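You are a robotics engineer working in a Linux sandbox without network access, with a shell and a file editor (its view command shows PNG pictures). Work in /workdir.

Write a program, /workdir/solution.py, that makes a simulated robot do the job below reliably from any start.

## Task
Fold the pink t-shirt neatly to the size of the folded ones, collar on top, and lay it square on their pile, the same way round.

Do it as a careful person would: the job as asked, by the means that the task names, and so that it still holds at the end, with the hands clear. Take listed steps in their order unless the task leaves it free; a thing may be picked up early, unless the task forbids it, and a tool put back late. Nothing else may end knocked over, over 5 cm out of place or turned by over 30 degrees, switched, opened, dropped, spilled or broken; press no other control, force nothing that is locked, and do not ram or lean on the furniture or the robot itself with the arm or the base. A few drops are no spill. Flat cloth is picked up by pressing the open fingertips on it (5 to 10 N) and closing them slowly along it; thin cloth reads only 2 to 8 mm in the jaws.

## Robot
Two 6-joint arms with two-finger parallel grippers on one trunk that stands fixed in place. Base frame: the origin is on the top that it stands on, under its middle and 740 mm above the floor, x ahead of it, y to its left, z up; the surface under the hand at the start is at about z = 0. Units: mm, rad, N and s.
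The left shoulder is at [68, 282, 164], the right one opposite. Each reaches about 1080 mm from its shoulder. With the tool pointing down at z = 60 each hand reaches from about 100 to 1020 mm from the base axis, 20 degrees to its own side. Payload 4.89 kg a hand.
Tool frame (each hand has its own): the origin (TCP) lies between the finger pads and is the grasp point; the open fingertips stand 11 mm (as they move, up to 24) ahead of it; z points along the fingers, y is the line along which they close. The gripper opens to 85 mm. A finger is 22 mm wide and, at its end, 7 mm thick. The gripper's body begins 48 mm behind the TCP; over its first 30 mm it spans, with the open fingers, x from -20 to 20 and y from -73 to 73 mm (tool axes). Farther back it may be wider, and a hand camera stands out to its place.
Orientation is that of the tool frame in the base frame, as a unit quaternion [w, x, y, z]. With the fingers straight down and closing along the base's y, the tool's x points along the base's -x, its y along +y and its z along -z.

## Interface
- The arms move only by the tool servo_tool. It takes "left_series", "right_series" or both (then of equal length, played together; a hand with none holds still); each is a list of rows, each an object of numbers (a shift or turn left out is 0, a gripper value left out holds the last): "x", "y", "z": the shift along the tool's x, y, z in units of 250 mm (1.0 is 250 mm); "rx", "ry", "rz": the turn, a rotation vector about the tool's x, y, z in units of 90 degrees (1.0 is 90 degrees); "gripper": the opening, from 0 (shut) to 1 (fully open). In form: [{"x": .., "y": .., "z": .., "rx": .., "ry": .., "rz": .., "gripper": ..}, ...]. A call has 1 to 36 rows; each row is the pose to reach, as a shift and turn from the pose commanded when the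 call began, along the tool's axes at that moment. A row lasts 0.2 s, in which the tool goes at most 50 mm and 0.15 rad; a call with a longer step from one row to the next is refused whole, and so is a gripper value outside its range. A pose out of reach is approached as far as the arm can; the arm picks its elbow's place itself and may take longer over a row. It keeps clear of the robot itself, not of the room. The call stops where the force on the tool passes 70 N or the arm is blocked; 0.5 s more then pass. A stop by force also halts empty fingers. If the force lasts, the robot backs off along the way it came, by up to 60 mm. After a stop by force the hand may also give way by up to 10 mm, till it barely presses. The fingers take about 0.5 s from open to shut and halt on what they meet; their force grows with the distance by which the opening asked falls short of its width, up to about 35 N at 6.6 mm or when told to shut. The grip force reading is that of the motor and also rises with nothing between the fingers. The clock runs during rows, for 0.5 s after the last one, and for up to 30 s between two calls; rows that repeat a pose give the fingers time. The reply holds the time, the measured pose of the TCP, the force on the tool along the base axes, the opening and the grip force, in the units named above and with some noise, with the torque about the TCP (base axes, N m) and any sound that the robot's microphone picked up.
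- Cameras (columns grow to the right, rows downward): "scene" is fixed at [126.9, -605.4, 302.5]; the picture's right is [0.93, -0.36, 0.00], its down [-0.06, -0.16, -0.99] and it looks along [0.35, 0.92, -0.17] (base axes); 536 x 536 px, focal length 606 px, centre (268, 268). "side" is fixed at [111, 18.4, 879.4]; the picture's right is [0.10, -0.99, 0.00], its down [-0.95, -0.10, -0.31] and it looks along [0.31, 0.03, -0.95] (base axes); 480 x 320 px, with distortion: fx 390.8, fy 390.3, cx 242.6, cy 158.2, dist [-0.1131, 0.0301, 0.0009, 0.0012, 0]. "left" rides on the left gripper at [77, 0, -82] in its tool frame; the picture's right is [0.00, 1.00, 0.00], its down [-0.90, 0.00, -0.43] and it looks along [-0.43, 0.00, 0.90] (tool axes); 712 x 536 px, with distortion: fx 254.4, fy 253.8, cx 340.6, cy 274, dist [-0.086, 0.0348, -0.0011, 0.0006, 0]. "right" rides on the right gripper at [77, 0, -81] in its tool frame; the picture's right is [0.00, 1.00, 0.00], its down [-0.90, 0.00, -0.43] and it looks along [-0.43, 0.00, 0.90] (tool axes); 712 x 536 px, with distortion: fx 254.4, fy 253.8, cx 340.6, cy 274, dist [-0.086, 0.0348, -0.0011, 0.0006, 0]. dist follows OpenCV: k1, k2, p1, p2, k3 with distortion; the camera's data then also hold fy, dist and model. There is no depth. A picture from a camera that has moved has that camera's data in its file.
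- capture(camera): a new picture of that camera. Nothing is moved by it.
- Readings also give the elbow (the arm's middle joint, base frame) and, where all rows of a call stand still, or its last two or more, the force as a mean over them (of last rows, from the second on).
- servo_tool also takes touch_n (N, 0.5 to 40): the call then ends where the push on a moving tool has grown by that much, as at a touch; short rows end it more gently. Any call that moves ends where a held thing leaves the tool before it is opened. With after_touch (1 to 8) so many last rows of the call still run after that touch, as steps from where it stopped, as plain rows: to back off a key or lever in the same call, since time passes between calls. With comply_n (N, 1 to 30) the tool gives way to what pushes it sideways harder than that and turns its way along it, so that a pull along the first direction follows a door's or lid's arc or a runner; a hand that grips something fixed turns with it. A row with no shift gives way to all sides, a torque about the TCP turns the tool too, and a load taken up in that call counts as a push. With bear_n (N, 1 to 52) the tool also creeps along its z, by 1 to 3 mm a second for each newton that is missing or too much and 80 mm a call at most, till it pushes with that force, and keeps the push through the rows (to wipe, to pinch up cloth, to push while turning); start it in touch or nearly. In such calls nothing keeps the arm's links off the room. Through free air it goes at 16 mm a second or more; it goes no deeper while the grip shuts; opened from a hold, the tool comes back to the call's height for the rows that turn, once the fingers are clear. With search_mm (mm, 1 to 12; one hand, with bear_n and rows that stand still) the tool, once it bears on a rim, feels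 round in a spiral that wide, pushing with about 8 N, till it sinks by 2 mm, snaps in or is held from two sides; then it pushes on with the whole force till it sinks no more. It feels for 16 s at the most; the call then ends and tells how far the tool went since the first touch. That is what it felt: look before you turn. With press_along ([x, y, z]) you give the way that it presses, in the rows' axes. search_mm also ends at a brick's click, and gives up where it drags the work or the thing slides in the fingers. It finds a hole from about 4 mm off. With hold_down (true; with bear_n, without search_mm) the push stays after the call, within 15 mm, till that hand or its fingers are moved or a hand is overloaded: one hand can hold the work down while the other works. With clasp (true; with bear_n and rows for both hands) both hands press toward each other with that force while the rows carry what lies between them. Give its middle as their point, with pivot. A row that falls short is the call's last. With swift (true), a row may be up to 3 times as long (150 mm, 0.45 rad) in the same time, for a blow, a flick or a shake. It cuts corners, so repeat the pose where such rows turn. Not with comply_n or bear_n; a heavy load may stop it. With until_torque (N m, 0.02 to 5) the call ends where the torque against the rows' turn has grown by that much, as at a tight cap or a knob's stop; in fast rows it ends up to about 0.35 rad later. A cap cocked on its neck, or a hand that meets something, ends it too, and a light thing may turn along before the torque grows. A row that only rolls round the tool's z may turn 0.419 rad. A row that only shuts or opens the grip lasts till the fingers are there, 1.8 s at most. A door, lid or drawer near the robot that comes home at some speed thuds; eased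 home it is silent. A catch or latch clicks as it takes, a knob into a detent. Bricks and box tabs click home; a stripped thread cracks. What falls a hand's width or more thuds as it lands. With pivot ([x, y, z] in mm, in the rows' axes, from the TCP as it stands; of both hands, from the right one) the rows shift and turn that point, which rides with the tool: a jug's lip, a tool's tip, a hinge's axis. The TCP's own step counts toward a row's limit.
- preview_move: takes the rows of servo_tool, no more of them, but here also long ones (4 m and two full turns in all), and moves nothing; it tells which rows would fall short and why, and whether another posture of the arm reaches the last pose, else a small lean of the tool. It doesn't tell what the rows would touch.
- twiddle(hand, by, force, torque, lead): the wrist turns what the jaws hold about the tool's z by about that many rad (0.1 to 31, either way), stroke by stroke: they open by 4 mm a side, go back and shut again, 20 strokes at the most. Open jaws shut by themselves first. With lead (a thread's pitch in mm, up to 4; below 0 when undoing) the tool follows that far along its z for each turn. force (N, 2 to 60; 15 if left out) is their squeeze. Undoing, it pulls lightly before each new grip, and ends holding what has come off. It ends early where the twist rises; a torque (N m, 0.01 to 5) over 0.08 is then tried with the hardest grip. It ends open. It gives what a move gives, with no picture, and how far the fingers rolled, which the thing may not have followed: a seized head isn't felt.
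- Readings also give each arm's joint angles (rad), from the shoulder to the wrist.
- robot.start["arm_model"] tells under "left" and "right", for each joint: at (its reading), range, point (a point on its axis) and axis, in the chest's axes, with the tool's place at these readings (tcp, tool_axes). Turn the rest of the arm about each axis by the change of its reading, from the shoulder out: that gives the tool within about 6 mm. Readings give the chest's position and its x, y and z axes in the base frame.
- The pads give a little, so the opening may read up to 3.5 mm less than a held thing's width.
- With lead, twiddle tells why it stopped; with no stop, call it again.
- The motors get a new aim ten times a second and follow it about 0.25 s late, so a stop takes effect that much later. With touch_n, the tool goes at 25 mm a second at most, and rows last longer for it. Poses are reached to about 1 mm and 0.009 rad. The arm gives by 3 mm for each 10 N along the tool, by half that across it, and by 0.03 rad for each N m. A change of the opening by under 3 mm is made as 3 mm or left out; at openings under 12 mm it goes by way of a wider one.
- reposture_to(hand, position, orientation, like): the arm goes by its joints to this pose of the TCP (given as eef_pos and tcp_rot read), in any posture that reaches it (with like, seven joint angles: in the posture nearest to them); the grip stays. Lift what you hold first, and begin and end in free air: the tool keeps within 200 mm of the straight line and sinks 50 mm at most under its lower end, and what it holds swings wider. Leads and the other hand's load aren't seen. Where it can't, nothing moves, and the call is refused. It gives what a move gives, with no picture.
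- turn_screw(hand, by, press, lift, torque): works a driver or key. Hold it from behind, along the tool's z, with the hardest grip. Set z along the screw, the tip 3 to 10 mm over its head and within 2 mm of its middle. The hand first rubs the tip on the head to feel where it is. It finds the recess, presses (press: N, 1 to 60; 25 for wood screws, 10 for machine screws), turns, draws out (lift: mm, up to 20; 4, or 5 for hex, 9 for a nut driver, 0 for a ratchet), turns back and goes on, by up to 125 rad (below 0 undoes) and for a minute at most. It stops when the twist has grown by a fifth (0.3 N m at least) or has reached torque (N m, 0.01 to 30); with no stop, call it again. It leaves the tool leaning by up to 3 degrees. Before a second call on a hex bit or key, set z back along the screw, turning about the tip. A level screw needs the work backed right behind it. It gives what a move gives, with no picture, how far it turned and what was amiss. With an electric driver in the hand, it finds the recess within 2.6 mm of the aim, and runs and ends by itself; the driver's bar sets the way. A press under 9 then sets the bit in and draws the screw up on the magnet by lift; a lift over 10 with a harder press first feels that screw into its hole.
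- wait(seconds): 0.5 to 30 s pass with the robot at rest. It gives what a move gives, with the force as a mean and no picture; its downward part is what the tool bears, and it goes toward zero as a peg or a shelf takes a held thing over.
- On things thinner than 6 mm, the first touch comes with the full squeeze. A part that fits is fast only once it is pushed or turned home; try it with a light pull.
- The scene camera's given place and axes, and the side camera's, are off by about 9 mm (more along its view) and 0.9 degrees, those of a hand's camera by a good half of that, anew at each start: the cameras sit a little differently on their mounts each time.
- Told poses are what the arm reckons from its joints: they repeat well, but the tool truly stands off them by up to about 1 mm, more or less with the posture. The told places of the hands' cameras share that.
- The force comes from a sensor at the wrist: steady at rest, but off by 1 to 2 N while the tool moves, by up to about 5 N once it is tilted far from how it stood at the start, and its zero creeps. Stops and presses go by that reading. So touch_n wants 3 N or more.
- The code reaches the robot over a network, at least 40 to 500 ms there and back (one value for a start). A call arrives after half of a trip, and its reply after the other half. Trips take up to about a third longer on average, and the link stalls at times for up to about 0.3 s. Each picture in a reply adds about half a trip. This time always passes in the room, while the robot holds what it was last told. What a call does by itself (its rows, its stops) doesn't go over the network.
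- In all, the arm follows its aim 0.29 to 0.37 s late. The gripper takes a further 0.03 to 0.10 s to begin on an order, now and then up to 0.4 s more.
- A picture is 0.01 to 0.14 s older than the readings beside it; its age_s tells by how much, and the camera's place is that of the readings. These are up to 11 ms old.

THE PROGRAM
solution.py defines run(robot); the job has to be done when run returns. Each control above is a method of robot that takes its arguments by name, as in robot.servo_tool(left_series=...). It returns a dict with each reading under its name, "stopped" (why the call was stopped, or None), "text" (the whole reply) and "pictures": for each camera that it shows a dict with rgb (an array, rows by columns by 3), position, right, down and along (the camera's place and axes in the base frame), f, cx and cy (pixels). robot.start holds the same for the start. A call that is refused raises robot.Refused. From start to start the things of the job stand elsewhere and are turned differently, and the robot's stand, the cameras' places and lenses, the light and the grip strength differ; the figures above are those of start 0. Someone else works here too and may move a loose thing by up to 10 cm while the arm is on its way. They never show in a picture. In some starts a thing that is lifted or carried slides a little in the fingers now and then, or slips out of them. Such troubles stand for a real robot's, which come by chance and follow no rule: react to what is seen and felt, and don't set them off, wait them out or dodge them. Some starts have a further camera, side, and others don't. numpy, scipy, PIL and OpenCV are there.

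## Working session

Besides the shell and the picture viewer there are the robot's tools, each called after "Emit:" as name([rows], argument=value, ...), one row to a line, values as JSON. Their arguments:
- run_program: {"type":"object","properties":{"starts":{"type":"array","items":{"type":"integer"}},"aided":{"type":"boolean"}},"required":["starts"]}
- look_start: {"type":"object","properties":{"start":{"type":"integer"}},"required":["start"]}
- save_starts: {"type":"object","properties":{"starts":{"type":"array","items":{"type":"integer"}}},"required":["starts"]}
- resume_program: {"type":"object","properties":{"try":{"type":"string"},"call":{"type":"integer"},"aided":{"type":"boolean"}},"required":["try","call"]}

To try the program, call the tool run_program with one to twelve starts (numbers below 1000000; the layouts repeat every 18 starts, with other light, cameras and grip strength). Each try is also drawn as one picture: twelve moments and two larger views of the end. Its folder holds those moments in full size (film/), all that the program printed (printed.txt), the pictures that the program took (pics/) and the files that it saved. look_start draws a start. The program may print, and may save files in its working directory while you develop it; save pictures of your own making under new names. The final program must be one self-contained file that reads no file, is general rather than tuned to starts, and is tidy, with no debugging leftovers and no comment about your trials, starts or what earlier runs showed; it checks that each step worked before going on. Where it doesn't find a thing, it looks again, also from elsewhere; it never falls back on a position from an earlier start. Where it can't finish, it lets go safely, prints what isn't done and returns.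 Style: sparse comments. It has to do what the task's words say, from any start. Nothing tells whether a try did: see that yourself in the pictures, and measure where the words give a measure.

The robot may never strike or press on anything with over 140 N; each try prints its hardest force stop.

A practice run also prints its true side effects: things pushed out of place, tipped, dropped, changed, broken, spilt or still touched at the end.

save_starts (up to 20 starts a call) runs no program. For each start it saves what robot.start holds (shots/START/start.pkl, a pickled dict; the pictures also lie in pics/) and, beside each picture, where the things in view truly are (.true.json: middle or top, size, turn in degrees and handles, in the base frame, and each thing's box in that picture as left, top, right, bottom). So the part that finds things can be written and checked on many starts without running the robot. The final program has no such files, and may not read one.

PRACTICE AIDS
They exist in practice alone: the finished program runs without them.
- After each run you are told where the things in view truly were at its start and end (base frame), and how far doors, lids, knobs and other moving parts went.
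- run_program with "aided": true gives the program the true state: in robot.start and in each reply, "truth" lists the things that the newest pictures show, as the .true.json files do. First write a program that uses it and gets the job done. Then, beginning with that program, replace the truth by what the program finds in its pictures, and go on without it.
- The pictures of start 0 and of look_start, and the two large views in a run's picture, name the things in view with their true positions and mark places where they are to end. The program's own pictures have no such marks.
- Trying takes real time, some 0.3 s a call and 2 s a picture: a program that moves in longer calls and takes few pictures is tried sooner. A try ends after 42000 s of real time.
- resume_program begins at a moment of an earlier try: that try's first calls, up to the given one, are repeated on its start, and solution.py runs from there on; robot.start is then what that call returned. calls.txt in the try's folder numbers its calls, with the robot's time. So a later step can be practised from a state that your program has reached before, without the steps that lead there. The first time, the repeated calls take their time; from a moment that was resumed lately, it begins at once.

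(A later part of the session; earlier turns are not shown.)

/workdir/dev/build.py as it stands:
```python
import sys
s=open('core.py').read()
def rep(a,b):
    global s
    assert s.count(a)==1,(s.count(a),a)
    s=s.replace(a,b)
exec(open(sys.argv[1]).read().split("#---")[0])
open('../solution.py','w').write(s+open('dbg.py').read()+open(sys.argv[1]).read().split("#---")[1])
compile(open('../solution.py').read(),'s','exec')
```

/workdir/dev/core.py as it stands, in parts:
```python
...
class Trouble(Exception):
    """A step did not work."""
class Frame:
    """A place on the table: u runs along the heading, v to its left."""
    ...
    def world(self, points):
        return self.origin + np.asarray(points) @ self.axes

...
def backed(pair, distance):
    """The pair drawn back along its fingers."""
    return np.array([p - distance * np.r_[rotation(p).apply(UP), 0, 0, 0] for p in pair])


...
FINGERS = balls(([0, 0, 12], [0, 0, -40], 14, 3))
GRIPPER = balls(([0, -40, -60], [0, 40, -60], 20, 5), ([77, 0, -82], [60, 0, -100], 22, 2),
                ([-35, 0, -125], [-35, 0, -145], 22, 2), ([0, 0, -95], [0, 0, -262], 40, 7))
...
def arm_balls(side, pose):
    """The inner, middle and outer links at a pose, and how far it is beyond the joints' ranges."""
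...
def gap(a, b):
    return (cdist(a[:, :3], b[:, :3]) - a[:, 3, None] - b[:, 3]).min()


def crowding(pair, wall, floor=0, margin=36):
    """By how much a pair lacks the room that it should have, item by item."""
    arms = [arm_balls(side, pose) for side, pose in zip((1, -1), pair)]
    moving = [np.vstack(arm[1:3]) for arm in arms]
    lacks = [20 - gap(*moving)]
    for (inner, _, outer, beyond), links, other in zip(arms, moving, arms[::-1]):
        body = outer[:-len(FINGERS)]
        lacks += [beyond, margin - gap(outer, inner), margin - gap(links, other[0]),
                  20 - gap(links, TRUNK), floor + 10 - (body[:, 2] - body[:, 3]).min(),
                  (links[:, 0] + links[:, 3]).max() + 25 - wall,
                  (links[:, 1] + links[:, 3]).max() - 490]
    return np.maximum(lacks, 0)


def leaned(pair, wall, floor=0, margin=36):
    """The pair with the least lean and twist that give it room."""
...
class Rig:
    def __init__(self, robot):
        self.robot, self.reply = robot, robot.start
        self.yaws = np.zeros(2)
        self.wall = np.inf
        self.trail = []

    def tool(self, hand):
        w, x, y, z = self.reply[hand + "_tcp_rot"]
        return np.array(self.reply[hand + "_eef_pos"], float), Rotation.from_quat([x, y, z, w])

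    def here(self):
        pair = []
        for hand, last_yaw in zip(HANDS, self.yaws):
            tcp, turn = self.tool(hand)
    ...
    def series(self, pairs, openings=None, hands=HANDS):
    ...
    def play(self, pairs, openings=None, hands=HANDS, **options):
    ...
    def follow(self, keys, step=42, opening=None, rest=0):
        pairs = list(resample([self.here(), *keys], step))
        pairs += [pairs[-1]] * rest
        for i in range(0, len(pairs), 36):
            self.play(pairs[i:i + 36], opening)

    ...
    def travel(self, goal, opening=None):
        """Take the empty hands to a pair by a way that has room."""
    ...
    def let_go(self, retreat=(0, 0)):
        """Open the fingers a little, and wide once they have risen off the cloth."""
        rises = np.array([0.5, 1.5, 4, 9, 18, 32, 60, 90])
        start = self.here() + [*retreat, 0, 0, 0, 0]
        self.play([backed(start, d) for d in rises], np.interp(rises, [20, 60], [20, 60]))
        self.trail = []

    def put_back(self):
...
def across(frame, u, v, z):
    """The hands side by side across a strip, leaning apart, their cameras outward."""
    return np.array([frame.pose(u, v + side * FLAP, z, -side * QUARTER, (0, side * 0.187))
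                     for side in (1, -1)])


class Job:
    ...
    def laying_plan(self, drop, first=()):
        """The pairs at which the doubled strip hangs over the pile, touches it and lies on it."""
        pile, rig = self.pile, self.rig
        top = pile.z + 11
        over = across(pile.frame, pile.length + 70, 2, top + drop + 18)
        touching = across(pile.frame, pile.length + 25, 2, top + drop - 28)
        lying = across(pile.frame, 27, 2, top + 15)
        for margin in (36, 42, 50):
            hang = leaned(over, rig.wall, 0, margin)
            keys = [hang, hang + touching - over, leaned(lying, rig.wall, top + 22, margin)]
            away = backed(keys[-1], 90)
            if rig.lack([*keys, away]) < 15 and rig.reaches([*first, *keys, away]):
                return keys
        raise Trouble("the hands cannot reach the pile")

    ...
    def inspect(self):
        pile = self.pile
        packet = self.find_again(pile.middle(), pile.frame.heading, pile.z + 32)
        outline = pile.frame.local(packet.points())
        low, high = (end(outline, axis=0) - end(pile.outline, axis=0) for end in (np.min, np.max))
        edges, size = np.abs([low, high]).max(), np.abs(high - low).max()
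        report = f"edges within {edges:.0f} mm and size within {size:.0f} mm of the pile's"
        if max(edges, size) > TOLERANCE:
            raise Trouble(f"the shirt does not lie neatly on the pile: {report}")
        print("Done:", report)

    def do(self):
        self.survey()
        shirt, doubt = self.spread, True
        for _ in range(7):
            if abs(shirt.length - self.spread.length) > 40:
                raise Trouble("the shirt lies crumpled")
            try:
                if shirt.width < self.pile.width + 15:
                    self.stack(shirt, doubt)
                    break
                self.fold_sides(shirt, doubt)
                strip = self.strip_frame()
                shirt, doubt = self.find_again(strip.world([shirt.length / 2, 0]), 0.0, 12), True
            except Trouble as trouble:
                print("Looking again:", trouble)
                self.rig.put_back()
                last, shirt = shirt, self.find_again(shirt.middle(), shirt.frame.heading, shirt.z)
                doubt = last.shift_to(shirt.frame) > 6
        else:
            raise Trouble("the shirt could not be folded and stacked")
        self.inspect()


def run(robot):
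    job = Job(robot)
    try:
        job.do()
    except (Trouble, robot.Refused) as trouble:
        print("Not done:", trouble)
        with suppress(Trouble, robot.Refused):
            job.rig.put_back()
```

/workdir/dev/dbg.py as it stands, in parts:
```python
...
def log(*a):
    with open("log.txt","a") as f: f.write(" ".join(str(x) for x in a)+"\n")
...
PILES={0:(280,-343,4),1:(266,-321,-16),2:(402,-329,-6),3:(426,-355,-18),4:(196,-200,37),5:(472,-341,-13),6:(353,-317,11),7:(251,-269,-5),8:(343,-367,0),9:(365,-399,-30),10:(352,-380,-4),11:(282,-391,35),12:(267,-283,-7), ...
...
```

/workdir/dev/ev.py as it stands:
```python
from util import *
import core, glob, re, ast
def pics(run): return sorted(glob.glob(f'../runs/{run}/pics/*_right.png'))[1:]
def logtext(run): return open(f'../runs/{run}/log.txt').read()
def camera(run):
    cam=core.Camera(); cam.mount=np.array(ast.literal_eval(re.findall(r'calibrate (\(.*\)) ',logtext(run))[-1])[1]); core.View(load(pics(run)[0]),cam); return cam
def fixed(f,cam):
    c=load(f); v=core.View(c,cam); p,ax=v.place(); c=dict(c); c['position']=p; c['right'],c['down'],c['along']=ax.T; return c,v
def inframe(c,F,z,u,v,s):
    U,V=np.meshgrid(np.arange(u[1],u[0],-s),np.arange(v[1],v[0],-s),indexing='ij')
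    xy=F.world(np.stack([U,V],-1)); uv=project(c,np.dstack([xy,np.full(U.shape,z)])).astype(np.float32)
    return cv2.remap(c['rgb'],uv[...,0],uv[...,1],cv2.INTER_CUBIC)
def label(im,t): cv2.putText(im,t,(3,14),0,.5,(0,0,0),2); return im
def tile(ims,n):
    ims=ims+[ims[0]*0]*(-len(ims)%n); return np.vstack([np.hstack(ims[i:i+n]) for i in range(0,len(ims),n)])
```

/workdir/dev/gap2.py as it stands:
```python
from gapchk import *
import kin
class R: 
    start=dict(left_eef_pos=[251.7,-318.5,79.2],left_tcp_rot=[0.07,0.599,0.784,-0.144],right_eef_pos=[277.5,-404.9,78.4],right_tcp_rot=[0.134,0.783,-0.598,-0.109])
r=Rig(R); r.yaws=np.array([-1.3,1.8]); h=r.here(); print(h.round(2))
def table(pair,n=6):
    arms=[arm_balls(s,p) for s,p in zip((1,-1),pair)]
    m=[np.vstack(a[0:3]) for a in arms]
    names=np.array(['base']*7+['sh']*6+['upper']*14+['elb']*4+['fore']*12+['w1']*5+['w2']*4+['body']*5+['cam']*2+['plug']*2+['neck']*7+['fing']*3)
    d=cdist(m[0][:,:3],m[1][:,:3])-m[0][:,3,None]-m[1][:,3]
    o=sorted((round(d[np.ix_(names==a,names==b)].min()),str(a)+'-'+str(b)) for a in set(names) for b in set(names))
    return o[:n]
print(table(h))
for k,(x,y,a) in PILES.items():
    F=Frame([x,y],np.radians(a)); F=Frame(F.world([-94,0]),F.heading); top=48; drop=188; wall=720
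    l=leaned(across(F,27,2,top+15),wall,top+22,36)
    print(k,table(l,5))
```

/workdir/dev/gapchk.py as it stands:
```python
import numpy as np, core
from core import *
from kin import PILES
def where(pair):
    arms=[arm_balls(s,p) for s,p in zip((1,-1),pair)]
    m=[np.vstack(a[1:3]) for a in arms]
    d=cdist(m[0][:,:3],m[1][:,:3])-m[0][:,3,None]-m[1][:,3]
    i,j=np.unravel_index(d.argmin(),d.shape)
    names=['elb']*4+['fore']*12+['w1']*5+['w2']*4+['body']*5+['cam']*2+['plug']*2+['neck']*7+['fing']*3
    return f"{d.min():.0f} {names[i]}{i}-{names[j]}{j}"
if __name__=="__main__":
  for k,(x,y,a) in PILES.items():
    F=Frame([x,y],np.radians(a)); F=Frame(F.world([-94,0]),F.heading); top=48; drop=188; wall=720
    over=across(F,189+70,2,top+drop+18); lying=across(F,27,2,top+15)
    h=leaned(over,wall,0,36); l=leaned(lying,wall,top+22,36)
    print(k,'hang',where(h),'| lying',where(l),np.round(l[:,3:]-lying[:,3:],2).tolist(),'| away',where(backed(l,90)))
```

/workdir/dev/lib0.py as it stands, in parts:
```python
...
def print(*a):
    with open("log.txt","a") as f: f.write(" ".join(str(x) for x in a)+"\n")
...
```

```bash
cd /workdir/dev; python - <<'E'
s=open('core.py').read()
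def rep(a,b):
    global s
    assert s.count(a)==1,(s.count(a),a)
    s=s.replace(a,b)
rep("""    lacks = [20 - gap(*moving)]
    for (inner, _, outer, beyond), links, other in zip(arms, moving, arms[::-1]):
        body = outer[:-len(FINGERS)]
        lacks += [beyond, margin - gap(outer, inner), margin - gap(links, other[0]),
""","""    lacks = [20 - gap(*moving)]
    for (inner, _, outer, beyond), links, other in zip(arms, moving, arms[::-1]):
        body, joints = outer[:-len(FINGERS)], links[:-len(GRIPPER) - len(FINGERS)]
        lacks += [beyond, margin - gap(outer, inner), margin - gap(links, other[0]),
                  margin - gap(joints, np.vstack(other[1:3])),
""")
open('core.py','w').write(s)
E
python gapchk.py; python gap2.py | tail -18
cat > xp.py <<'E'
#---
def dev(robot):
    import re
    rig=Rig(robot._r); rig.yaws=np.array([-1.3,1.8]); rig.wall=720
    for k,(x,y,a) in PILES.items():
        F=Frame([x,y],np.radians(a)); F=Frame(F.world([-94,0]),F.heading); top=48; drop=188
        over=across(F,189+70,2,top+drop+18); hang=leaned(over,720,0,36)
        touching=hang+across(F,189+25,2,top+drop-28)-over
        l=leaned(across(F,27,2,top+15),720,top+22,36)
        out=[]
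        v=np.r_[F.axes[1],0,0,0,0]; u=np.r_[F.axes[0],0,0,0,0]
        for name,d in (("squeeze",np.array([-v/2,v/2])),("back",np.array([-u,-u])),("right",np.array([-v,-v])),("left",np.array([v,v]))):
            rows=[hang,touching,(touching+l)/2,l]+[l+d*s for s in range(2,42,2)]
            t=robot._r.preview_move(**rig.series(rows))["text"]
            m=[int(r) for r in re.findall(r"row (\d+)",t)]
            out.append((name,(min(m)-4)*2 if m else None))
            if k==16: log(t[:400])
        log(k,out)
E
python build.py xp.py
```

```text
0 hang 25 plug32-plug32 | lying 20 plug32-plug33 [[-0.0, 0.46, 0.29], [0.01, 0.14, 0.42]] | away 53 neck34-plug32
1 hang 25 plug32-plug32 | lying 20 neck34-plug32 [[-0.01, 0.09, 0.17], [-0.01, 0.47, 0.27]] | away 50 body29-plug32
2 hang 32 plug32-plug32 | lying 25 plug32-plug32 [[0.0, 0.0, 0.0], [0.0, 0.0, 0.0]] | away 58 plug32-plug32
3 hang 60 plug32-plug32 | lying 25 plug32-plug32 [[0.0, 0.0, 0.0], [0.0, 0.0, 0.0]] | away 58 plug32-plug32
4 hang 25 plug32-plug32 | lying 20 plug32-plug32 [[0.0, 0.08, 0.34], [0.01, -0.07, 0.3]] | away 50 plug32-plug32
5 hang 59 plug32-plug32 | lying 25 plug32-plug32 [[0.0, 0.0, 0.0], [0.0, 0.0, 0.0]] | away 58 plug32-plug32
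6 hang 25 plug32-plug32 | lying 20 plug32-plug32 [[-0.0, 0.04, 0.05], [-0.0, 0.08, 0.09]] | away 51 plug32-plug32
7 hang 25 plug32-plug32 | lying 20 plug32-plug32 [[-0.01, 0.0, 0.16], [-0.01, 0.3, 0.3]] | away 51 plug32-plug32
8 hang 25 plug32-plug32 | lying 32 plug32-plug32 [[0.0, 0.22, 0.2], [-0.0, 0.15, 0.15]] | away 69 plug32-plug32
9 hang 62 fing41-fing41 | lying 20 plug32-plug32 [[-0.01, 0.01, 0.01], [0.0, 0.02, 0.04]] | away 51 plug32-plug32
10 hang 35 plug32-plug32 | lying 20 plug32-plug32 [[0.0, 0.18, 0.07], [0.0, 0.14, 0.1]] | away 51 plug32-plug32
11 hang 25 plug32-plug32 | lying 20 plug32-plug33 [[-0.11, 0.4, 0.59], [-0.01, 0.43, 0.64]] | away 47 plug32-plug32
12 hang 25 plug32-plug32 | lying 20 plug32-plug32 [[-0.03, -0.01, 0.08], [-0.01, 0.33, 0.24]] | away 50 neck34-plug32
13 hang 25 plug32-plug32 | lying 22 plug32-plug32 [[0.0, 0.07, 0.16], [0.02, 0.16, 0.15]] | away 54 plug32-plug32
14 hang 25 plug32-plug32 | lying 20 plug32-plug33 [[-0.01, 0.24, 0.33], [-0.0, 0.18, 0.35]] | away 51 plug32-plug32
15 hang 29 plug32-plug32 | lying 20 plug32-plug33 [[0.02, 0.42, 0.25], [0.0, 0.4, 0.28]] | away 49 plug32-plug32
16 hang 25 plug32-plug32 | lying 20 plug32-plug32 [[0.0, 0.31, 0.21], [0.01, 0.2, 0.22]] | away 50 plug32-plug32
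17 hang 25 plug32-plug32 | lying 32 plug32-plug32 [[-0.03, 0.3, 0.12], [0.0, 0.1, -0.02]] | away 71 plug32-plug32
0 [(20, 'plug-plug'), (21, 'neck-plug'), (31, 'plug-neck'), (33, 'neck-neck'), (36, 'body-plug')]
1 [(20, 'neck-plug'), (23, 'plug-plug'), (30, 'body-plug'), (30, 'neck-neck'), (30, 'plug-neck')]
2 [(25, 'plug-plug'), (41, 'neck-plug'), (41, 'plug-neck'), (46, 'neck-neck'), (58, 'fing-fing')]
3 [(25, 'plug-plug'), (41, 'neck-plug'), (41, 'plug-neck'), (46, 'neck-neck'), (58, 'fing-fing')]
4 [(20, 'plug-plug'), (28, 'neck-plug'), (35, 'plug-neck'), (36, 'body-sh'), (40, 'neck-neck')]
5 [(25, 'plug-plug'), (41, 'neck-plug'), (41, 'plug-neck'), (46, 'neck-neck'), (58, 'fing-fing')]
6 [(20, 'plug-plug'), (36, 'body-sh'), (36, 'neck-plug'), (37, 'plug-neck'), (43, 'neck-neck')]
7 [(20, 'plug-plug'), (22, 'neck-plug'), (30, 'plug-neck'), (32, 'neck-neck'), (38, 'body-plug')]
8 [(32, 'plug-plug'), (36, 'body-sh'), (43, 'neck-plug'), (49, 'plug-neck'), (51, 'neck-neck')]
9 [(20, 'plug-plug'), (36, 'neck-plug'), (36, 'plug-neck'), (43, 'neck-neck'), (56, 'body-sh')]
10 [(20, 'plug-plug'), (35, 'neck-plug'), (36, 'body-sh'), (37, 'plug-neck'), (43, 'neck-neck')]
11 [(20, 'plug-plug'), (27, 'neck-plug'), (35, 'cam-sh'), (36, 'plug-neck'), (37, 'w2-w1')]
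12 [(20, 'plug-plug'), (21, 'neck-plug'), (27, 'plug-neck'), (29, 'neck-neck'), (36, 'body-sh')]
13 [(22, 'plug-plug'), (33, 'neck-plug'), (39, 'plug-neck'), (43, 'neck-neck'), (58, 'body-neck')]
14 [(20, 'plug-plug'), (28, 'neck-plug'), (36, 'body-sh'), (37, 'plug-neck'), (41, 'neck-neck')]
15 [(20, 'plug-plug'), (29, 'neck-plug'), (36, 'body-sh'), (37, 'plug-neck'), (41, 'neck-neck')]
16 [(20, 'plug-plug'), (33, 'neck-plug'), (36, 'body-sh'), (36, 'plug-neck'), (41, 'neck-neck')]
17 [(32, 'plug-plug'), (36, 'w2-w2'), (39, 'w2-w1'), (40, 'cam-sh'), (43, 'neck-w2')]
```

Emit:
resume_program(try="016_start124", call=47)

```text
start 124: the program ran to its end; ended at 132 s after 72 calls; force stops 0; side effects: child tee is still touched; picture: runs/018_start124/film.png
truly, at the start (base frame, mm): pink t-shirt middle [350.0, 109.0, 2.0], its own corners (two of the hem, then the upper outer ends) [[166.0, 285.0, 2.0], [127.0, -13.0, 2.0], [420.0, -132.0, 3.0], [480.0, 324.0, 3.0]], the middle of its top edge [528.0, 86.0, 2.0], 100% lying open; folded t-shirt middle [326.0, -349.0, 30.0], turned -75.0 degrees
truly, at the end (base frame, mm): pink t-shirt middle [485.0, -305.0, 181.0], its own corners (two of the hem, then the upper outer ends) [[461.0, -260.0, 79.0], [476.0, -340.0, 84.0], [487.0, -274.0, 132.0], [492.0, -331.0, 142.0]], the middle of its top edge [512.0, -299.0, 89.0], 12% lying open; folded t-shirt middle [326.0, -349.0, 30.0], turned -75.0 degrees; folded t-shirt middle [334.0, -350.0, 10.0], turned -78.0 degrees
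```

```bash
cd /workdir/dev; cp core_016.py ../solution.py; cat ../runs/018_start124/log.txt
```

```text
0 [('squeeze', None), ('back', None), ('right', None), ('left', None)]
1 [('squeeze', None), ('back', 14), ('right', None), ('left', None)]
2 [('squeeze', None), ('back', None), ('right', None), ('left', None)]
3 [('squeeze', None), ('back', None), ('right', None), ('left', None)]
4 [('squeeze', None), ('back', None), ('right', None), ('left', None)]
5 [('squeeze', None), ('back', None), ('right', None), ('left', None)]
6 [('squeeze', None), ('back', None), ('right', None), ('left', None)]
7 [('squeeze', None), ('back', 10), ('right', 12), ('left', None)]
8 [('squeeze', None), ('back', None), ('right', None), ('left', None)]
9 [('squeeze', None), ('back', 8), ('right', 10), ('left', None)]
10 [('squeeze', None), ('back', None), ('right', None), ('left', None)]
11 [('squeeze', None), ('back', None), ('right', None), ('left', 32)]
12 [('squeeze', None), ('back', 12), ('right', 16), ('left', None)]
13 [('squeeze', None), ('back', None), ('right', 8), ('left', None)]
14 [('squeeze', None), ('back', 12), ('right', None), ('left', None)]
15 [('squeeze', None), ('back', None), ('right', None), ('left', None)]
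every row is in reach
every row is in reach
every row is in reach
every row is in reach
16 [('squeeze', None), ('back', None), ('right', None), ('left', None)]
17 [('squeeze', None), ('back', None), ('right', None), ('left', None)]
```

```bash
cd /workdir/dev; cat > xp.py <<'E'
#---
def table(pair,n=4):
    arms=[arm_balls(s,p) for s,p in zip((1,-1),pair)]
    m=[np.vstack(a[0:3]) for a in arms]
    names=np.array(['base']*7+['sh']*6+['upper']*14+['elb']*4+['fore']*12+['w1']*5+['w2']*4+['body']*5+['cam']*2+['plug']*2+['neck']*7+['fing']*3)
    d=cdist(m[0][:,:3],m[1][:,:3])-m[0][:,3,None]-m[1][:,3]
    return sorted((round(d[np.ix_(names==a,names==b)].min()),str(a)+'-'+str(b)) for a in set(names) for b in set(names))[:n]
def dev(robot):
    rig=Rig(robot._r); rig.wall=720
    for k in (2,0,1,7,11,12,16,17,4,9):
        x,y,a=PILES[k]
        F=Frame([x,y],np.radians(a)); F=Frame(F.world([-94,0]),F.heading); top=48; drop=188
        over=across(F,189+70,2,top+drop+18); hang=leaned(over,720,0,36)
        touching=hang+across(F,189+25,2,top+drop-28)-over
        l=leaned(across(F,27,2,top+15),720,top+22,36)
        v=np.r_[F.axes[1],0,0,0,0]; d=np.array([-v/2,v/2])
        try:
            rig.travel(hang,20); rig.follow([touching,l],35)
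            rig.reply=r=robot._r.servo_tool(**rig.series([l+d*s for s in range(1,19)]))
            h=rig.here()
            log(k,r["stopped"],"squeezed",round(82-np.linalg.norm(h[0,:2]-h[1,:2]),1),table(h),[t[:200] for t in r["text"].split("\n") if "reach" in t])
            rig.follow([l,touching,hang],35)
        except Trouble as t:
            log(k,"trouble",t,[t[:200] for t in rig.reply["text"].split("\n") if "reach" in t])
E
python build.py xp.py
```

```text
(no output)
```

Emit:
run_program(starts=[5], aided=true)

```text
start 5: the program ran to its end; ended at 152 s after 50 calls; force stops 0; side effects: none; picture: runs/019_start5/film.png
truly, at the start (base frame, mm): pink t-shirt middle [423.0, 42.0, 2.0], its own corners (two of the hem, then the upper outer ends) [[218.0, 192.0, 2.0], [218.0, -109.0, 2.0], [524.0, -188.0, 3.0], [523.0, 272.0, 3.0]], the middle of its top edge [603.0, 42.0, 2.0], 100% lying open; folded t-shirt middle [472.0, -341.0, 30.0], turned -103.0 degrees; folded t-shirt middle [474.0, -349.0, 10.0], turned -105.0 degrees
truly, at the end (base frame, mm): pink t-shirt middle [423.0, 42.0, 2.0], its own corners (two of the hem, then the upper outer ends) [[218.0, 192.0, 2.0], [218.0, -109.0, 2.0], [524.0, -188.0, 3.0], [523.0, 272.0, 3.0]], the middle of its top edge [603.0, 42.0, 2.0], 100% lying open; folded t-shirt middle [472.0, -341.0, 30.0], turned -103.0 degrees; folded t-shirt middle [474.0, -349.0, 10.0], turned -105.0 degrees
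```

```bash
cd /workdir/dev; cp core_016.py ../solution.py; cat ../runs/019_start5/log.txt
```

```text
2 None squeezed 17.5 [(7, 'plug-plug'), (23, 'neck-plug'), (23, 'plug-neck'), (28, 'neck-neck')] []
0 None squeezed 17.7 [(9, 'neck-plug'), (11, 'plug-plug'), (17, 'neck-neck'), (17, 'plug-neck')] []
1 None squeezed 18.9 [(7, 'neck-plug'), (13, 'neck-neck'), (13, 'plug-plug'), (15, 'plug-neck')] []
7 None squeezed 17.4 [(9, 'neck-plug'), (9, 'plug-plug'), (15, 'plug-neck'), (16, 'neck-neck')] []
11 None squeezed 15.2 [(11, 'plug-plug'), (19, 'neck-plug'), (27, 'plug-neck'), (29, 'neck-neck')] []
12 None squeezed 17.8 [(8, 'neck-plug'), (10, 'plug-plug'), (13, 'neck-neck'), (13, 'plug-neck')] []
16 None squeezed 16.8 [(8, 'plug-plug'), (22, 'neck-plug'), (24, 'plug-neck'), (28, 'neck-neck')] []
17 None squeezed 17.6 [(18, 'plug-plug'), (29, 'plug-neck'), (29, 'w2-w2'), (31, 'neck-plug')] []
4 None squeezed 15.6 [(10, 'plug-plug'), (19, 'neck-plug'), (25, 'plug-neck'), (28, 'neck-neck')] []
9 None squeezed 17.3 [(6, 'plug-plug'), (23, 'neck-plug'), (23, 'plug-neck'), (28, 'neck-neck')] []
```

```bash
cd /workdir/dev; python - <<'E'
s=open('core.py').read()
def rep(a,b):
    global s
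    assert s.count(a)==1,(s.count(a),a)
    s=s.replace(a,b)
rep("""        rises = np.array([0.5, 1.5, 4, 9, 18, 32, 60, 90])
        start = self.here() + [*retreat, 0, 0, 0, 0]
        self.play([backed(start, d) for d in rises], np.interp(rises, [20, 60], [20, 60]))
        self.trail = []
""","""        self.trail = []
        rises = np.array([0.5, 1.5, 4, 9, 18, 32, 60, 90])
        openings = np.clip(rises, 20, 60)
        for shift in (retreat, (0, 0)):
            start = self.here() + [*shift, 0, 0, 0, 0]
            with suppress(Trouble):
                return self.play([backed(start, d) for d in rises], openings)
        raise Trouble("the hands cannot be drawn off the shirt")
""")
rep("pile.length + 70, 2,","pile.length + 70, 6,")
rep("pile.length + 25, 2,","pile.length + 25, 6,")
rep("""            if abs(shirt.length - self.spread.length) > 40:
                raise Trouble("the shirt lies crumpled")
            try:""","""            if abs(shirt.length - self.spread.length) > 40:     # doubled or crumpled
                break
            try:""")
open('core.py','w').write(s)
E
cat > xp.py <<'E'
#---
def dev(robot):
    rig=Rig(robot); rig.yaws=np.array([-1.3,1.8]); rig.wall=720
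    rig.let_go(-5*np.array([np.cos(.26),np.sin(.26)])); log(rig.here().round(2))
E
python build.py xp.py
```

```text
(no output)
```

Emit:
resume_program(try="016_start124", call=48)

```text
start 124: the program ran to its end; ended at 105 s after 2 calls; force stops 0; side effects: none; picture: runs/020_start124/film.png
truly, at the start (base frame, mm): pink t-shirt middle [350.0, 109.0, 2.0], its own corners (two of the hem, then the upper outer ends) [[166.0, 285.0, 2.0], [127.0, -13.0, 2.0], [420.0, -132.0, 3.0], [480.0, 324.0, 3.0]], the middle of its top edge [528.0, 86.0, 2.0], 100% lying open; folded t-shirt middle [326.0, -349.0, 30.0], turned -75.0 degrees
truly, at the end (base frame, mm): pink t-shirt middle [322.0, -354.0, 53.0], its own corners (two of the hem, then the upper outer ends) [[404.0, -280.0, 47.0], [417.0, -380.0, 52.0], [368.0, -314.0, 52.0], [366.0, -372.0, 54.0]], the middle of its top edge [417.0, -336.0, 45.0], 29% lying open; folded t-shirt middle [326.0, -349.0, 30.0], turned -75.0 degrees; folded t-shirt middle [334.0, -350.0, 10.0], turned -78.0 degrees
```

```bash
cd /workdir/dev; cp core.py ../solution.py; cat ../runs/020_start124/log.txt
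```

```text
1 servo_tool 8  t 102.7 real 26  ([252, -318, 79], [0, 0, 0], 19.6, 0) ([278, -405, 78], [1, 1, 1], 20.4, 0)
      ['left hand out of reach, approached as far as the arm can: row 1 (row 1: the arm would meet the other arm; short by 4.0 mm and 0.0 rad)']
2 servo_tool 8  t 105.1 real 48  ([257, -290, 165], [0, 0, 0], 60.4, 0) ([307, -398, 164], [0, 0, -1], 60.4, 0)
[[ 2.5536e+02 -2.9787e+02  1.4215e+02 -1.3000e+00  7.0000e-02  3.2000e-01]
 [ 2.9920e+02 -4.0002e+02  1.4096e+02  1.8400e+00  3.4000e-01  8.0000e-02]]
```

```bash
cd /workdir/dev; python - <<'E'
s=open('core.py').read()
def rep(a,b):
    global s
    assert s.count(a)==1,(s.count(a),a)
    s=s.replace(a,b)
rep('''            raise Trouble(f"the shirt does not lie neatly on the pile: {report}")''','''            raise Trouble(report)''')
rep('''raise Trouble("the shirt could not be folded and stacked")''','''raise Trouble("no attempt worked")''')
rep('''print("Not done:", trouble)''','''print("Not done: the shirt does not lie neatly folded on the pile;", trouble)''')
rep('''    job = Job(robot)
    try:
        job.do()''','''    job = Job(robot)
    try:
        job.do()''')
open('core.py','w').write(s)
E
cp core.py ../solution.py; python -m pyflakes ../solution.py 2>&1 | head; awk 'length>106' ../solution.py; grep -n "#" ../solution.py; wc -l ../solution.py; python -c "
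import random; random.seed(7)
L=[16,17,11,4,0,1,7,12,14,15,13,9,2,3,5,6,8,10,16,11,4,17,1,14]
print([18*random.randrange(20,55000)+k for k in L])"
```

```text
python3.13: No module named pyflakes
24:TIP = 24            # fingertips ahead of the TCP
25:CAMERA_OUT = 77     # hand camera beside the TCP
28:EMPTY = 1.5         # shut fingers read less than this without cloth
29:TOLERANCE = 25      # between the folded shirt and the pile
30:FLAP = 41           # from the strip's middle to that of a side turned under it
85:# ---------------------------------------------------------------- room for the arms
167:# ---------------------------------------------------------------- moving
203:                if np.linalg.norm(spin - last) > np.pi:     # past half a turn
302:# ---------------------------------------------------------------- seeing
532:# ---------------------------------------------------------------- the job
613:        else:       # folded before, but too wide
701:            if abs(shirt.length - self.spread.length) > 40:     # doubled or crumpled
727 ../solution.py
[382372, 178325, 466121, 768226, 57312, 85807, 969181, 632514, 111398, 431745, 687847, 68787, 598952, 253623, 44591, 101742, 511910, 493660, 82780, 284267, 107356, 650411, 501139, 70088]
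```

Emit:
run_program(starts=[382372,178325,466121,768226,57312,85807,969181,632514,111398,431745,687847,68787])

```text
start 382372: the program ran to its end; ended at 112 s after 52 calls; force stops 0; side effects: none; picture: runs/021_start382372/film.png
truly, at the start (base frame, mm): pink t-shirt middle [350.0, 109.0, 2.0], its own corners (two of the hem, then the upper outer ends) [[166.0, 285.0, 2.0], [127.0, -13.0, 2.0], [420.0, -132.0, 3.0], [480.0, 324.0, 3.0]], the middle of its top edge [528.0, 86.0, 2.0], 100% lying open
truly, at the end (base frame, mm): pink t-shirt middle [322.0, -348.0, 53.0], its own corners (two of the hem, then the upper outer ends) [[402.0, -274.0, 47.0], [431.0, -381.0, 55.0], [341.0, -295.0, 56.0], [369.0, -353.0, 49.0]], the middle of its top edge [415.0, -319.0, 46.0], 28% lying open; folded t-shirt middle [334.0, -350.0, 10.0], turned -78.0 degrees
Done: edges within 9 mm and size within 10 mm of the pile's

start 178325: the program ran to its end; ended at 138 s after 62 calls; force stops 0; side effects: none; picture: runs/021_start178325/film.png
truly, at the start (base frame, mm): pink t-shirt middle [369.0, 83.0, 2.0], its own corners (two of the hem, then the upper outer ends) [[160.0, 229.0, 2.0], [168.0, -72.0, 3.0], [475.0, -144.0, 3.0], [464.0, 316.0, 3.0]], the middle of its top edge [549.0, 88.0, 2.0], 100% lying open; folded t-shirt middle [382.0, -413.0, 30.0], turned -54.0 degrees; folded t-shirt middle [389.0, -419.0, 10.0], turned -57.0 degrees
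truly, at the end (base frame, mm): pink t-shirt middle [379.0, -417.0, 54.0], its own corners (two of the hem, then the upper outer ends) [[414.0, -298.0, 48.0], [467.0, -410.0, 61.0], [390.0, -368.0, 57.0], [407.0, -393.0, 51.0]], the middle of its top edge [462.0, -366.0, 44.0], 30% lying open; folded t-shirt middle [382.0, -414.0, 30.0], turned -54.0 degrees; folded t-shirt middle [389.0, -419.0, 10.0], turned -57.0 degrees
Looking again: a move was stopped (the controller broke the call off; the robot may have moved)
Done: edges within 9 mm and size within 16 mm of the pile's

start 466121: the program ran to its end; ended at 122 s after 52 calls; force stops 0; side effects: none; picture: runs/021_start466121/film.png
truly, at the start (base frame, mm): pink t-shirt middle [449.0, 14.0, 2.0], its own corners (two of the hem, then the upper outer ends) [[251.0, 174.0, 2.0], [237.0, -127.0, 2.0], [539.0, -221.0, 3.0], [560.0, 239.0, 3.0]], the middle of its top edge [629.0, 6.0, 2.0], 100% lying open; folded t-shirt middle [282.0, -391.0, 30.0], turned -55.0 degrees; folded t-shirt middle [289.0, -396.0, 10.0], turned -58.0 degrees
truly, at the end (base frame, mm): pink t-shirt middle [282.0, -399.0, 55.0], its own corners (two of the hem, then the upper outer ends) [[329.0, -303.0, 46.0], [377.0, -396.0, 54.0], [300.0, -348.0, 57.0], [325.0, -413.0, 49.0]], the middle of its top edge [368.0, -351.0, 43.0], 28% lying open; folded t-shirt middle [282.0, -391.0, 30.0], turned -55.0 degrees; folded t-shirt middle [289.0, -396.0, 10.0], turned -58.0 degrees
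Done: edges within 16 mm and size within 16 mm of the pile's

start 768226: the program ran to its end; ended at 121 s after 53 calls; force stops 0; side effects: none; picture: runs/021_start768226/film.png
truly, at the start (base frame, mm): pink t-shirt middle [426.0, 107.0, 2.0], its own corners (two of the hem, then the upper outer ends) [[197.0, 218.0, 2.0], [251.0, -78.0, 2.0], [566.0, -101.0, 3.0], [483.0, 351.0, 3.0]], the middle of its top edge [603.0, 139.0, 2.0], 100% lying open
truly, at the end (base frame, mm): pink t-shirt middle [195.0, -203.0, 54.0], its own corners (two of the hem, then the upper outer ends) [[230.0, -98.0, 49.0], [297.0, -197.0, 47.0], [199.0, -144.0, 59.0], [242.0, -183.0, 46.0]], the middle of its top edge [280.0, -151.0, 42.0], 29% lying open; folded t-shirt middle [196.0, -200.0, 30.0], turned -53.0 degrees; folded t-shirt middle [203.0, -206.0, 10.0], turned -56.0 degrees
Done: edges within 15 mm and size within 19 mm of the pile's

start 57312: the program ran to its end; ended at 106 s after 53 calls; force stops 0; side effects: none; picture: runs/021_start57312/film.png
truly, at the start (base frame, mm): pink t-shirt middle [378.0, 42.0, 2.0], its own corners (two of the hem, then the upper outer ends) [[150.0, 155.0, 2.0], [201.0, -141.0, 2.0], [516.0, -168.0, 3.0], [438.0, 286.0, 3.0]], the middle of its top edge [555.0, 72.0, 2.0], 100% lying open
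truly, at the end (base frame, mm): pink t-shirt middle [277.0, -345.0, 53.0], its own corners (two of the hem, then the upper outer ends) [[369.0, -288.0, 47.0], [368.0, -388.0, 51.0], [322.0, -307.0, 59.0], [314.0, -371.0, 47.0]], the middle of its top edge [374.0, -333.0, 45.0], 29% lying open; folded t-shirt middle [280.0, -343.0, 30.0], turned -86.0 degrees; folded t-shirt middle [287.0, -348.0, 10.0], turned -88.0 degrees
Done: edges within 10 mm and size within 9 mm of the pile's

start 85807: the program ran to its end; ended at 99 s after 52 calls; force stops 0; side effects: none; picture: runs/021_start85807/film.png
truly, at the start (base frame, mm): pink t-shirt middle [388.0, 73.0, 2.0], its own corners (two of the hem, then the upper outer ends) [[144.0, 142.0, 2.0], [249.0, -140.0, 3.0], [563.0, -108.0, 3.0], [403.0, 323.0, 3.0]], the middle of its top edge [557.0, 135.0, 2.0], 100% lying open; folded t-shirt middle [266.0, -321.0, 30.0], turned -106.0 degrees
truly, at the end (base frame, mm): pink t-shirt middle [258.0, -325.0, 54.0], its own corners (two of the hem, then the upper outer ends) [[370.0, -305.0, 49.0], [322.0, -406.0, 54.0], [310.0, -301.0, 56.0], [287.0, -358.0, 46.0]], the middle of its top edge [352.0, -352.0, 44.0], 28% lying open; folded t-shirt middle [266.0, -321.0, 30.0], turned -106.0 degrees; folded t-shirt middle [267.0, -330.0, 10.0], turned -108.0 degrees
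Done: edges within 13 mm and size within 21 mm of the pile's

start 969181: the program ran to its end; ended at 110 s after 52 calls; force stops 0; side effects: none; picture: runs/021_start969181/film.png
truly, at the start (base frame, mm): pink t-shirt middle [421.0, 142.0, 2.0], its own corners (two of the hem, then the upper outer ends) [[257.0, 337.0, 2.0], [186.0, 44.0, 3.0], [464.0, -106.0, 3.0], [573.0, 342.0, 3.0]], the middle of its top edge [596.0, 99.0, 2.0], 100% lying open
truly, at the end (base frame, mm): pink t-shirt middle [247.0, -271.0, 54.0], its own corners (two of the hem, then the upper outer ends) [[341.0, -250.0, 47.0], [328.0, -317.0, 51.0], [286.0, -236.0, 59.0], [288.0, -295.0, 57.0]], the middle of its top edge [344.0, -283.0, 44.0], 27% lying open; folded t-shirt middle [251.0, -269.0, 30.0], turned -95.0 degrees; folded t-shirt middle [255.0, -277.0, 10.0], turned -97.0 degrees
Done: edges within 12 mm and size within 10 mm of the pile's

start 632514: the program ran to its end; ended at 103 s after 52 calls; force stops 0; side effects: none; picture: runs/021_start632514/film.png
truly, at the start (base frame, mm): pink t-shirt middle [413.0, 62.0, 2.0], its own corners (two of the hem, then the upper outer ends) [[175.0, 151.0, 2.0], [258.0, -139.0, 3.0], [574.0, -131.0, 3.0], [447.0, 311.0, 3.0]], the middle of its top edge [587.0, 112.0, 2.0], 100% lying open; folded t-shirt middle [267.0, -283.0, 30.0], turned -97.0 degrees; folded t-shirt middle [271.0, -291.0, 10.0], turned -99.0 degrees
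truly, at the end (base frame, mm): pink t-shirt middle [265.0, -287.0, 53.0], its own corners (two of the hem, then the upper outer ends) [[366.0, -270.0, 49.0], [341.0, -335.0, 48.0], [308.0, -257.0, 54.0], [309.0, -317.0, 60.0]], the middle of its top edge [359.0, -306.0, 48.0], 28% lying open; folded t-shirt middle [267.0, -283.0, 30.0], turned -97.0 degrees; folded t-shirt middle [271.0, -291.0, 10.0], turned -99.0 degrees
Done: edges within 14 mm and size within 12 mm of the pile's

start 111398: the program ran to its end; ended at 114 s after 52 calls; force stops 0; side effects: none; picture: runs/021_start111398/film.png
truly, at the start (base frame, mm): pink t-shirt middle [414.0, 55.0, 2.0], its own corners (two of the hem, then the upper outer ends) [[162.0, 89.0, 2.0], [306.0, -175.0, 2.0], [613.0, -98.0, 3.0], [393.0, 306.0, 3.0]], the middle of its top edge [572.0, 142.0, 2.0], 100% lying open; folded t-shirt middle [264.0, -293.0, 30.0], turned -84.0 degrees; folded t-shirt middle [271.0, -296.0, 10.0], turned -86.0 degrees
truly, at the end (base frame, mm): pink t-shirt middle [260.0, -298.0, 54.0], its own corners (two of the hem, then the upper outer ends) [[348.0, -232.0, 46.0], [350.0, -341.0, 51.0], [311.0, -275.0, 48.0], [302.0, -315.0, 46.0]], the middle of its top edge [357.0, -294.0, 42.0], 29% lying open; folded t-shirt middle [263.0, -293.0, 30.0], turned -84.0 degrees; folded t-shirt middle [271.0, -296.0, 10.0], turned -86.0 degrees
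Done: edges within 18 mm and size within 16 mm of the pile's

start 431745: the program ran to its end; ended at 103 s after 52 calls; force stops 0; side effects: none; picture: runs/021_start431745/film.png
truly, at the start (base frame, mm): pink t-shirt middle [347.0, 38.0, 2.0], its own corners (two of the hem, then the upper outer ends) [[141.0, 188.0, 2.0], [142.0, -113.0, 2.0], [448.0, -192.0, 3.0], [447.0, 268.0, 3.0]], the middle of its top edge [527.0, 39.0, 2.0], 100% lying open; folded t-shirt middle [310.0, -401.0, 30.0], turned -90.0 degrees; folded t-shirt middle [316.0, -407.0, 10.0], turned -92.0 degrees
truly, at the end (base frame, mm): pink t-shirt middle [304.0, -402.0, 54.0], its own corners (two of the hem, then the upper outer ends) [[393.0, -367.0, 45.0], [384.0, -436.0, 52.0], [354.0, -369.0, 63.0], [351.0, -413.0, 48.0]], the middle of its top edge [401.0, -404.0, 42.0], 28% lying open; folded t-shirt middle [309.0, -401.0, 30.0], turned -90.0 degrees; folded t-shirt middle [316.0, -407.0, 10.0], turned -92.0 degrees
Done: edges within 9 mm and size within 9 mm of the pile's

start 687847: the program ran to its end; ended at 113 s after 52 calls; force stops 0; side effects: none; picture: runs/021_start687847/film.png
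truly, at the start (base frame, mm): pink t-shirt middle [315.0, 98.0, 2.0], its own corners (two of the hem, then the upper outer ends) [[162.0, 300.0, 2.0], [77.0, 11.0, 2.0], [347.0, -152.0, 3.0], [477.0, 290.0, 3.0]], the middle of its top edge [488.0, 47.0, 2.0], 100% lying open; folded t-shirt middle [258.0, -242.0, 30.0], turned -112.0 degrees; folded t-shirt middle [258.0, -251.0, 10.0], turned -114.0 degrees
truly, at the end (base frame, mm): pink t-shirt middle [251.0, -244.0, 54.0], its own corners (two of the hem, then the upper outer ends) [[350.0, -246.0, 46.0], [312.0, -315.0, 51.0], [305.0, -229.0, 57.0], [290.0, -274.0, 50.0]], the middle of its top edge [336.0, -284.0, 43.0], 28% lying open; folded t-shirt middle [258.0, -242.0, 30.0], turned -112.0 degrees; folded t-shirt middle [258.0, -251.0, 10.0], turned -114.0 degrees
Done: edges within 11 mm and size within 12 mm of the pile's

start 68787: the program ran to its end; ended at 123 s after 52 calls; force stops 0; side effects: none; picture: runs/021_start68787/film.png
truly, at the start (base frame, mm): pink t-shirt middle [278.0, 34.0, 2.0], its own corners (two of the hem, then the upper outer ends) [[52.0, 150.0, 2.0], [99.0, -147.0, 2.0], [414.0, -178.0, 3.0], [341.0, 277.0, 3.0]], the middle of its top edge [456.0, 62.0, 2.0], 100% lying open; folded t-shirt middle [365.0, -399.0, 30.0], turned -120.0 degrees; folded t-shirt middle [361.0, -405.0, 10.0], turned -123.0 degrees
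truly, at the end (base frame, mm): pink t-shirt middle [362.0, -397.0, 54.0], its own corners (two of the hem, then the upper outer ends) [[469.0, -407.0, 47.0], [416.0, -483.0, 52.0], [420.0, -395.0, 54.0], [391.0, -436.0, 57.0]], the middle of its top edge [447.0, -442.0, 48.0], 28% lying open; folded t-shirt middle [365.0, -399.0, 30.0], turned -120.0 degrees
Done: edges within 8 mm and size within 14 mm of the pile's
```

```bash
cd /workdir/dev; python res2.py 021
```

```text
57312 True 11 u -94 107 v -93 89 L 200 W 182 out (5, 4) fill 0.78 turn -1.5
68787 True 11 u -92 101 v -93 94 L 194 W 187 out (5, 8) fill 0.77 turn 1.0
85807 True 11 u -104 108 v -100 80 L 213 W 180 out (7, 5) fill 0.74 turn -4.8
111398 True 11 u -97 107 v -105 87 L 204 W 192 out (12, 3) fill 0.74 turn -4.1
178325 True 12 u -91 101 v -96 92 L 192 W 188 out (5, 5) fill 0.79 turn -0.7
382372 True 11 u -92 104 v -91 93 L 196 W 183 out (4, 7) fill 0.79 turn 0.9
431745 True 11 u -94 104 v -91 88 L 198 W 178 out (5, 4) fill 0.78 turn -2.0
466121 True 11 u -84 106 v -104 85 L 189 W 189 out (9, 10) fill 0.73 turn -6.3
632514 True 11 u -90 111 v -95 86 L 202 W 181 out (3, 6) fill 0.77 turn -1.7
687847 True 11 u -101 103 v -98 82 L 204 W 180 out (6, 5) fill 0.76 turn -3.3
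768226 True 11 u -99 112 v -102 89 L 211 W 192 out (9, 4) fill 0.73 turn -3.0
969181 True 11 u -92 109 v -94 84 L 201 W 178 out (6, 6) fill 0.78 turn -1.6
```

View /workdir/view/a.png

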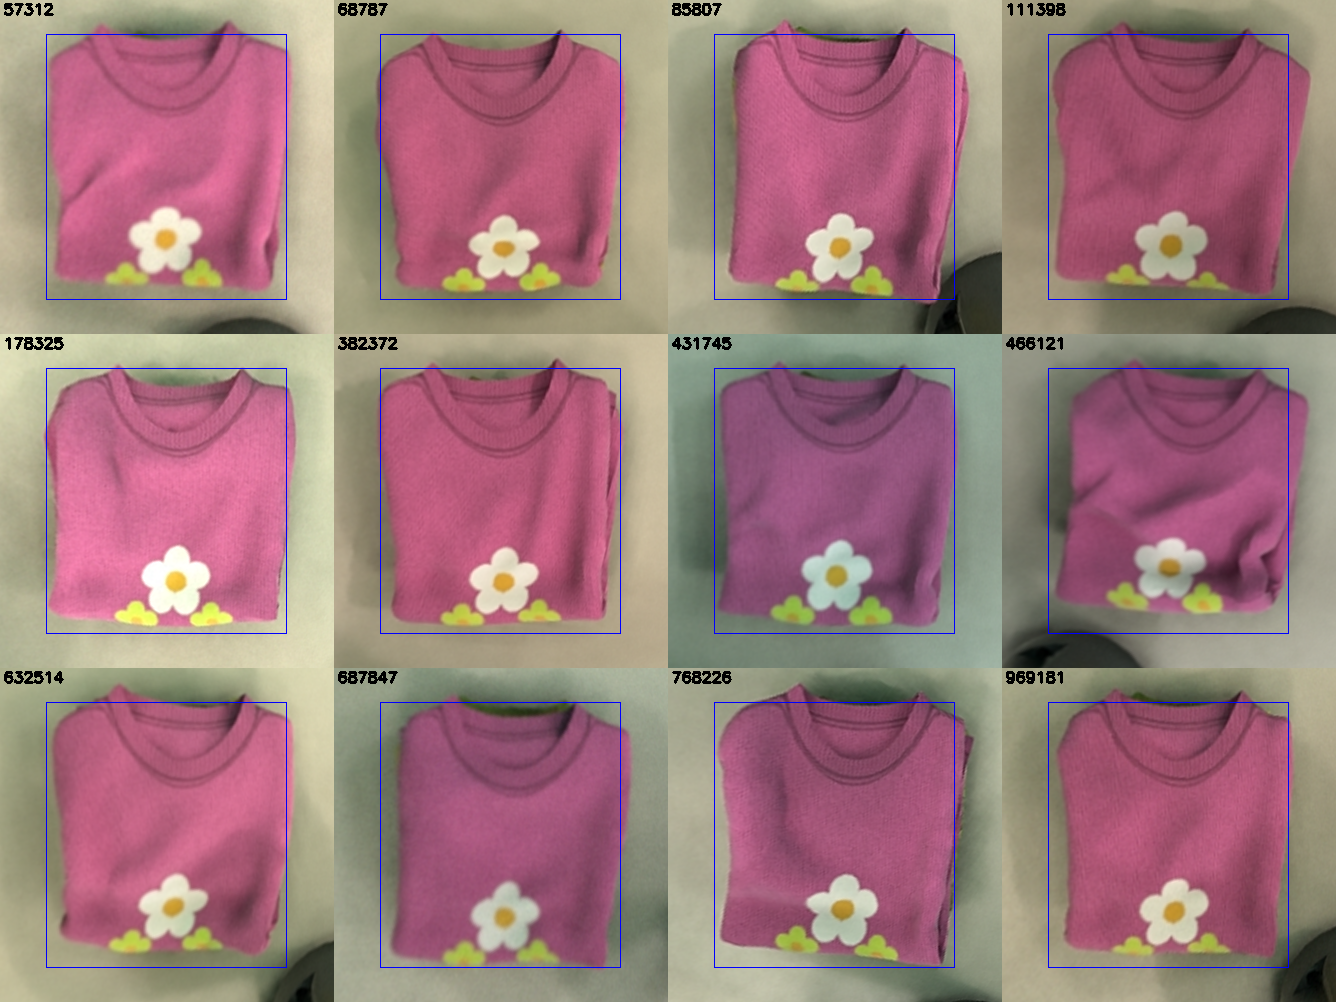

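```bash
cd /workdir/dev; cp core.py core_021.py; sed -n 20,52p ../runs/021_start178325/calls.txt | tr '\n' ';'; echo; cat > gap3.py <<'E'
from gapchk import *
import time
for k,(x,y,a) in PILES.items():
    F=Frame([x,y],np.radians(a)); F=Frame(F.world([-94,0]),F.heading); top=48; drop=188; wall=720
    t=across(F,189+25,6,top+drop-28); l=across(F,27,2,top+15); o=[]
    for f in (.4,.6,.8,1):
        p=t+f*(l-t); q=leaned(p,wall,top+22,36); d=q-p
        o.append(' '.join('%5.2f'%v for v in np.c_[d[:,4:]@F.axes.T].ravel()))
    print('%2d'%k,' | '.join(o))
E
python gap3.py
```

```text
20 37.4 s servo_tool;21 37.6 s capture;22 39.4 s servo_tool;23 41.0 s servo_tool;24 53.0 s wait;25 55.4 s servo_tool;26 55.6 s preview_move;27 60.3 s servo_tool;28 60.5 s capture;29 61.0 s preview_move;30 65.6 s servo_tool;31 67.2 s servo_tool;32 68.8 s servo_tool;33 70.9 s servo_tool;34 77.3 s servo_tool;35 78.7 s servo_tool;36 81.9 s servo_tool;37 85.4 s servo_tool;38 88.6 s servo_tool;39 91.2 s servo_tool;40 91.4 s preview_move;41 96.2 s servo_tool;42 96.5 s capture;43 96.9 s preview_move;44 101.5 s servo_tool;45 102.8 s preview_move;46 103.0 s preview_move;47 104.5 s servo_tool;48 104.7 s capture;49 106.4 s servo_tool;50 108.1 s servo_tool;51 110.5 s servo_tool;52 116.8 s servo_tool;
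 0  0.00  0.00  0.00  0.00 |  0.09 -0.01  0.09  0.02 |  0.23  0.23  0.18  0.27 |  0.48  0.26  0.16  0.41
 1  0.00  0.00  0.00  0.00 |  0.01  0.03  0.07  0.06 | -0.00  0.15  0.20  0.24 |  0.04  0.19  0.38  0.39
 2  0.00  0.00  0.00  0.00 |  0.00  0.00  0.00  0.00 |  0.00  0.00  0.00  0.00 |  0.00  0.00  0.00  0.00
 3  0.00  0.00  0.00  0.00 |  0.00  0.00  0.00  0.00 |  0.00  0.00  0.00  0.00 |  0.00  0.00  0.00  0.00
 4  0.00  0.00  0.00  0.00 |  0.00  0.00  0.00  0.00 |  0.10  0.09  0.11  0.11 |  0.27  0.22  0.12  0.28
 5  0.00  0.00  0.00  0.00 |  0.00  0.00  0.00  0.00 |  0.00  0.00  0.00  0.00 |  0.00  0.00  0.00  0.00
 6  0.00  0.00  0.00  0.00 |  0.00  0.00  0.00  0.00 |  0.00  0.00  0.00  0.00 |  0.05  0.04  0.09  0.07
 7  0.00  0.00  0.00  0.00 | -0.00  0.00  0.02  0.01 | -0.06  0.07  0.17  0.16 | -0.01  0.16  0.28  0.32
 8  0.00  0.00  0.00  0.00 |  0.00  0.00  0.00  0.00 |  0.01  0.02  0.01 -0.00 |  0.22  0.20  0.15  0.15
 9  0.00  0.00  0.00  0.00 |  0.00  0.00  0.00  0.00 |  0.00  0.00  0.00  0.00 |  0.00  0.01 -0.00  0.04
10  0.00  0.00  0.00  0.00 |  0.00  0.00  0.00  0.00 |  0.00  0.00  0.00  0.00 |  0.18  0.08  0.13  0.11
11 -0.08  0.06 -0.01 -0.09 |  0.26  0.10  0.38  0.01 |  0.56  0.10  0.59  0.11 |  0.66  0.25  0.72  0.28
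12  0.00  0.00  0.00  0.00 |  0.00  0.00  0.00  0.00 | -0.00  0.07  0.15  0.13 | -0.02  0.08  0.30  0.28
13  0.00  0.00  0.00  0.00 |  0.00  0.00  0.00  0.00 | -0.00  0.09  0.01  0.12 |  0.01  0.17  0.09  0.20
14  0.00  0.00  0.00  0.00 |  0.01 -0.00  0.01  0.02 |  0.20  0.14  0.13  0.18 |  0.28  0.31  0.21  0.33
15  0.00  0.00  0.00  0.00 |  0.00  0.00  0.00  0.00 |  0.19  0.07  0.27  0.10 |  0.42  0.25  0.40  0.28
16  0.00  0.00  0.00  0.00 |  0.00  0.00  0.00  0.00 |  0.08  0.03  0.09  0.06 |  0.35  0.13  0.25  0.17
17  0.03  0.04 -0.02 -0.04 |  0.04  0.02 -0.12 -0.10 | -0.02  0.05  0.13 -0.11 |  0.31 -0.08  0.07 -0.07
```

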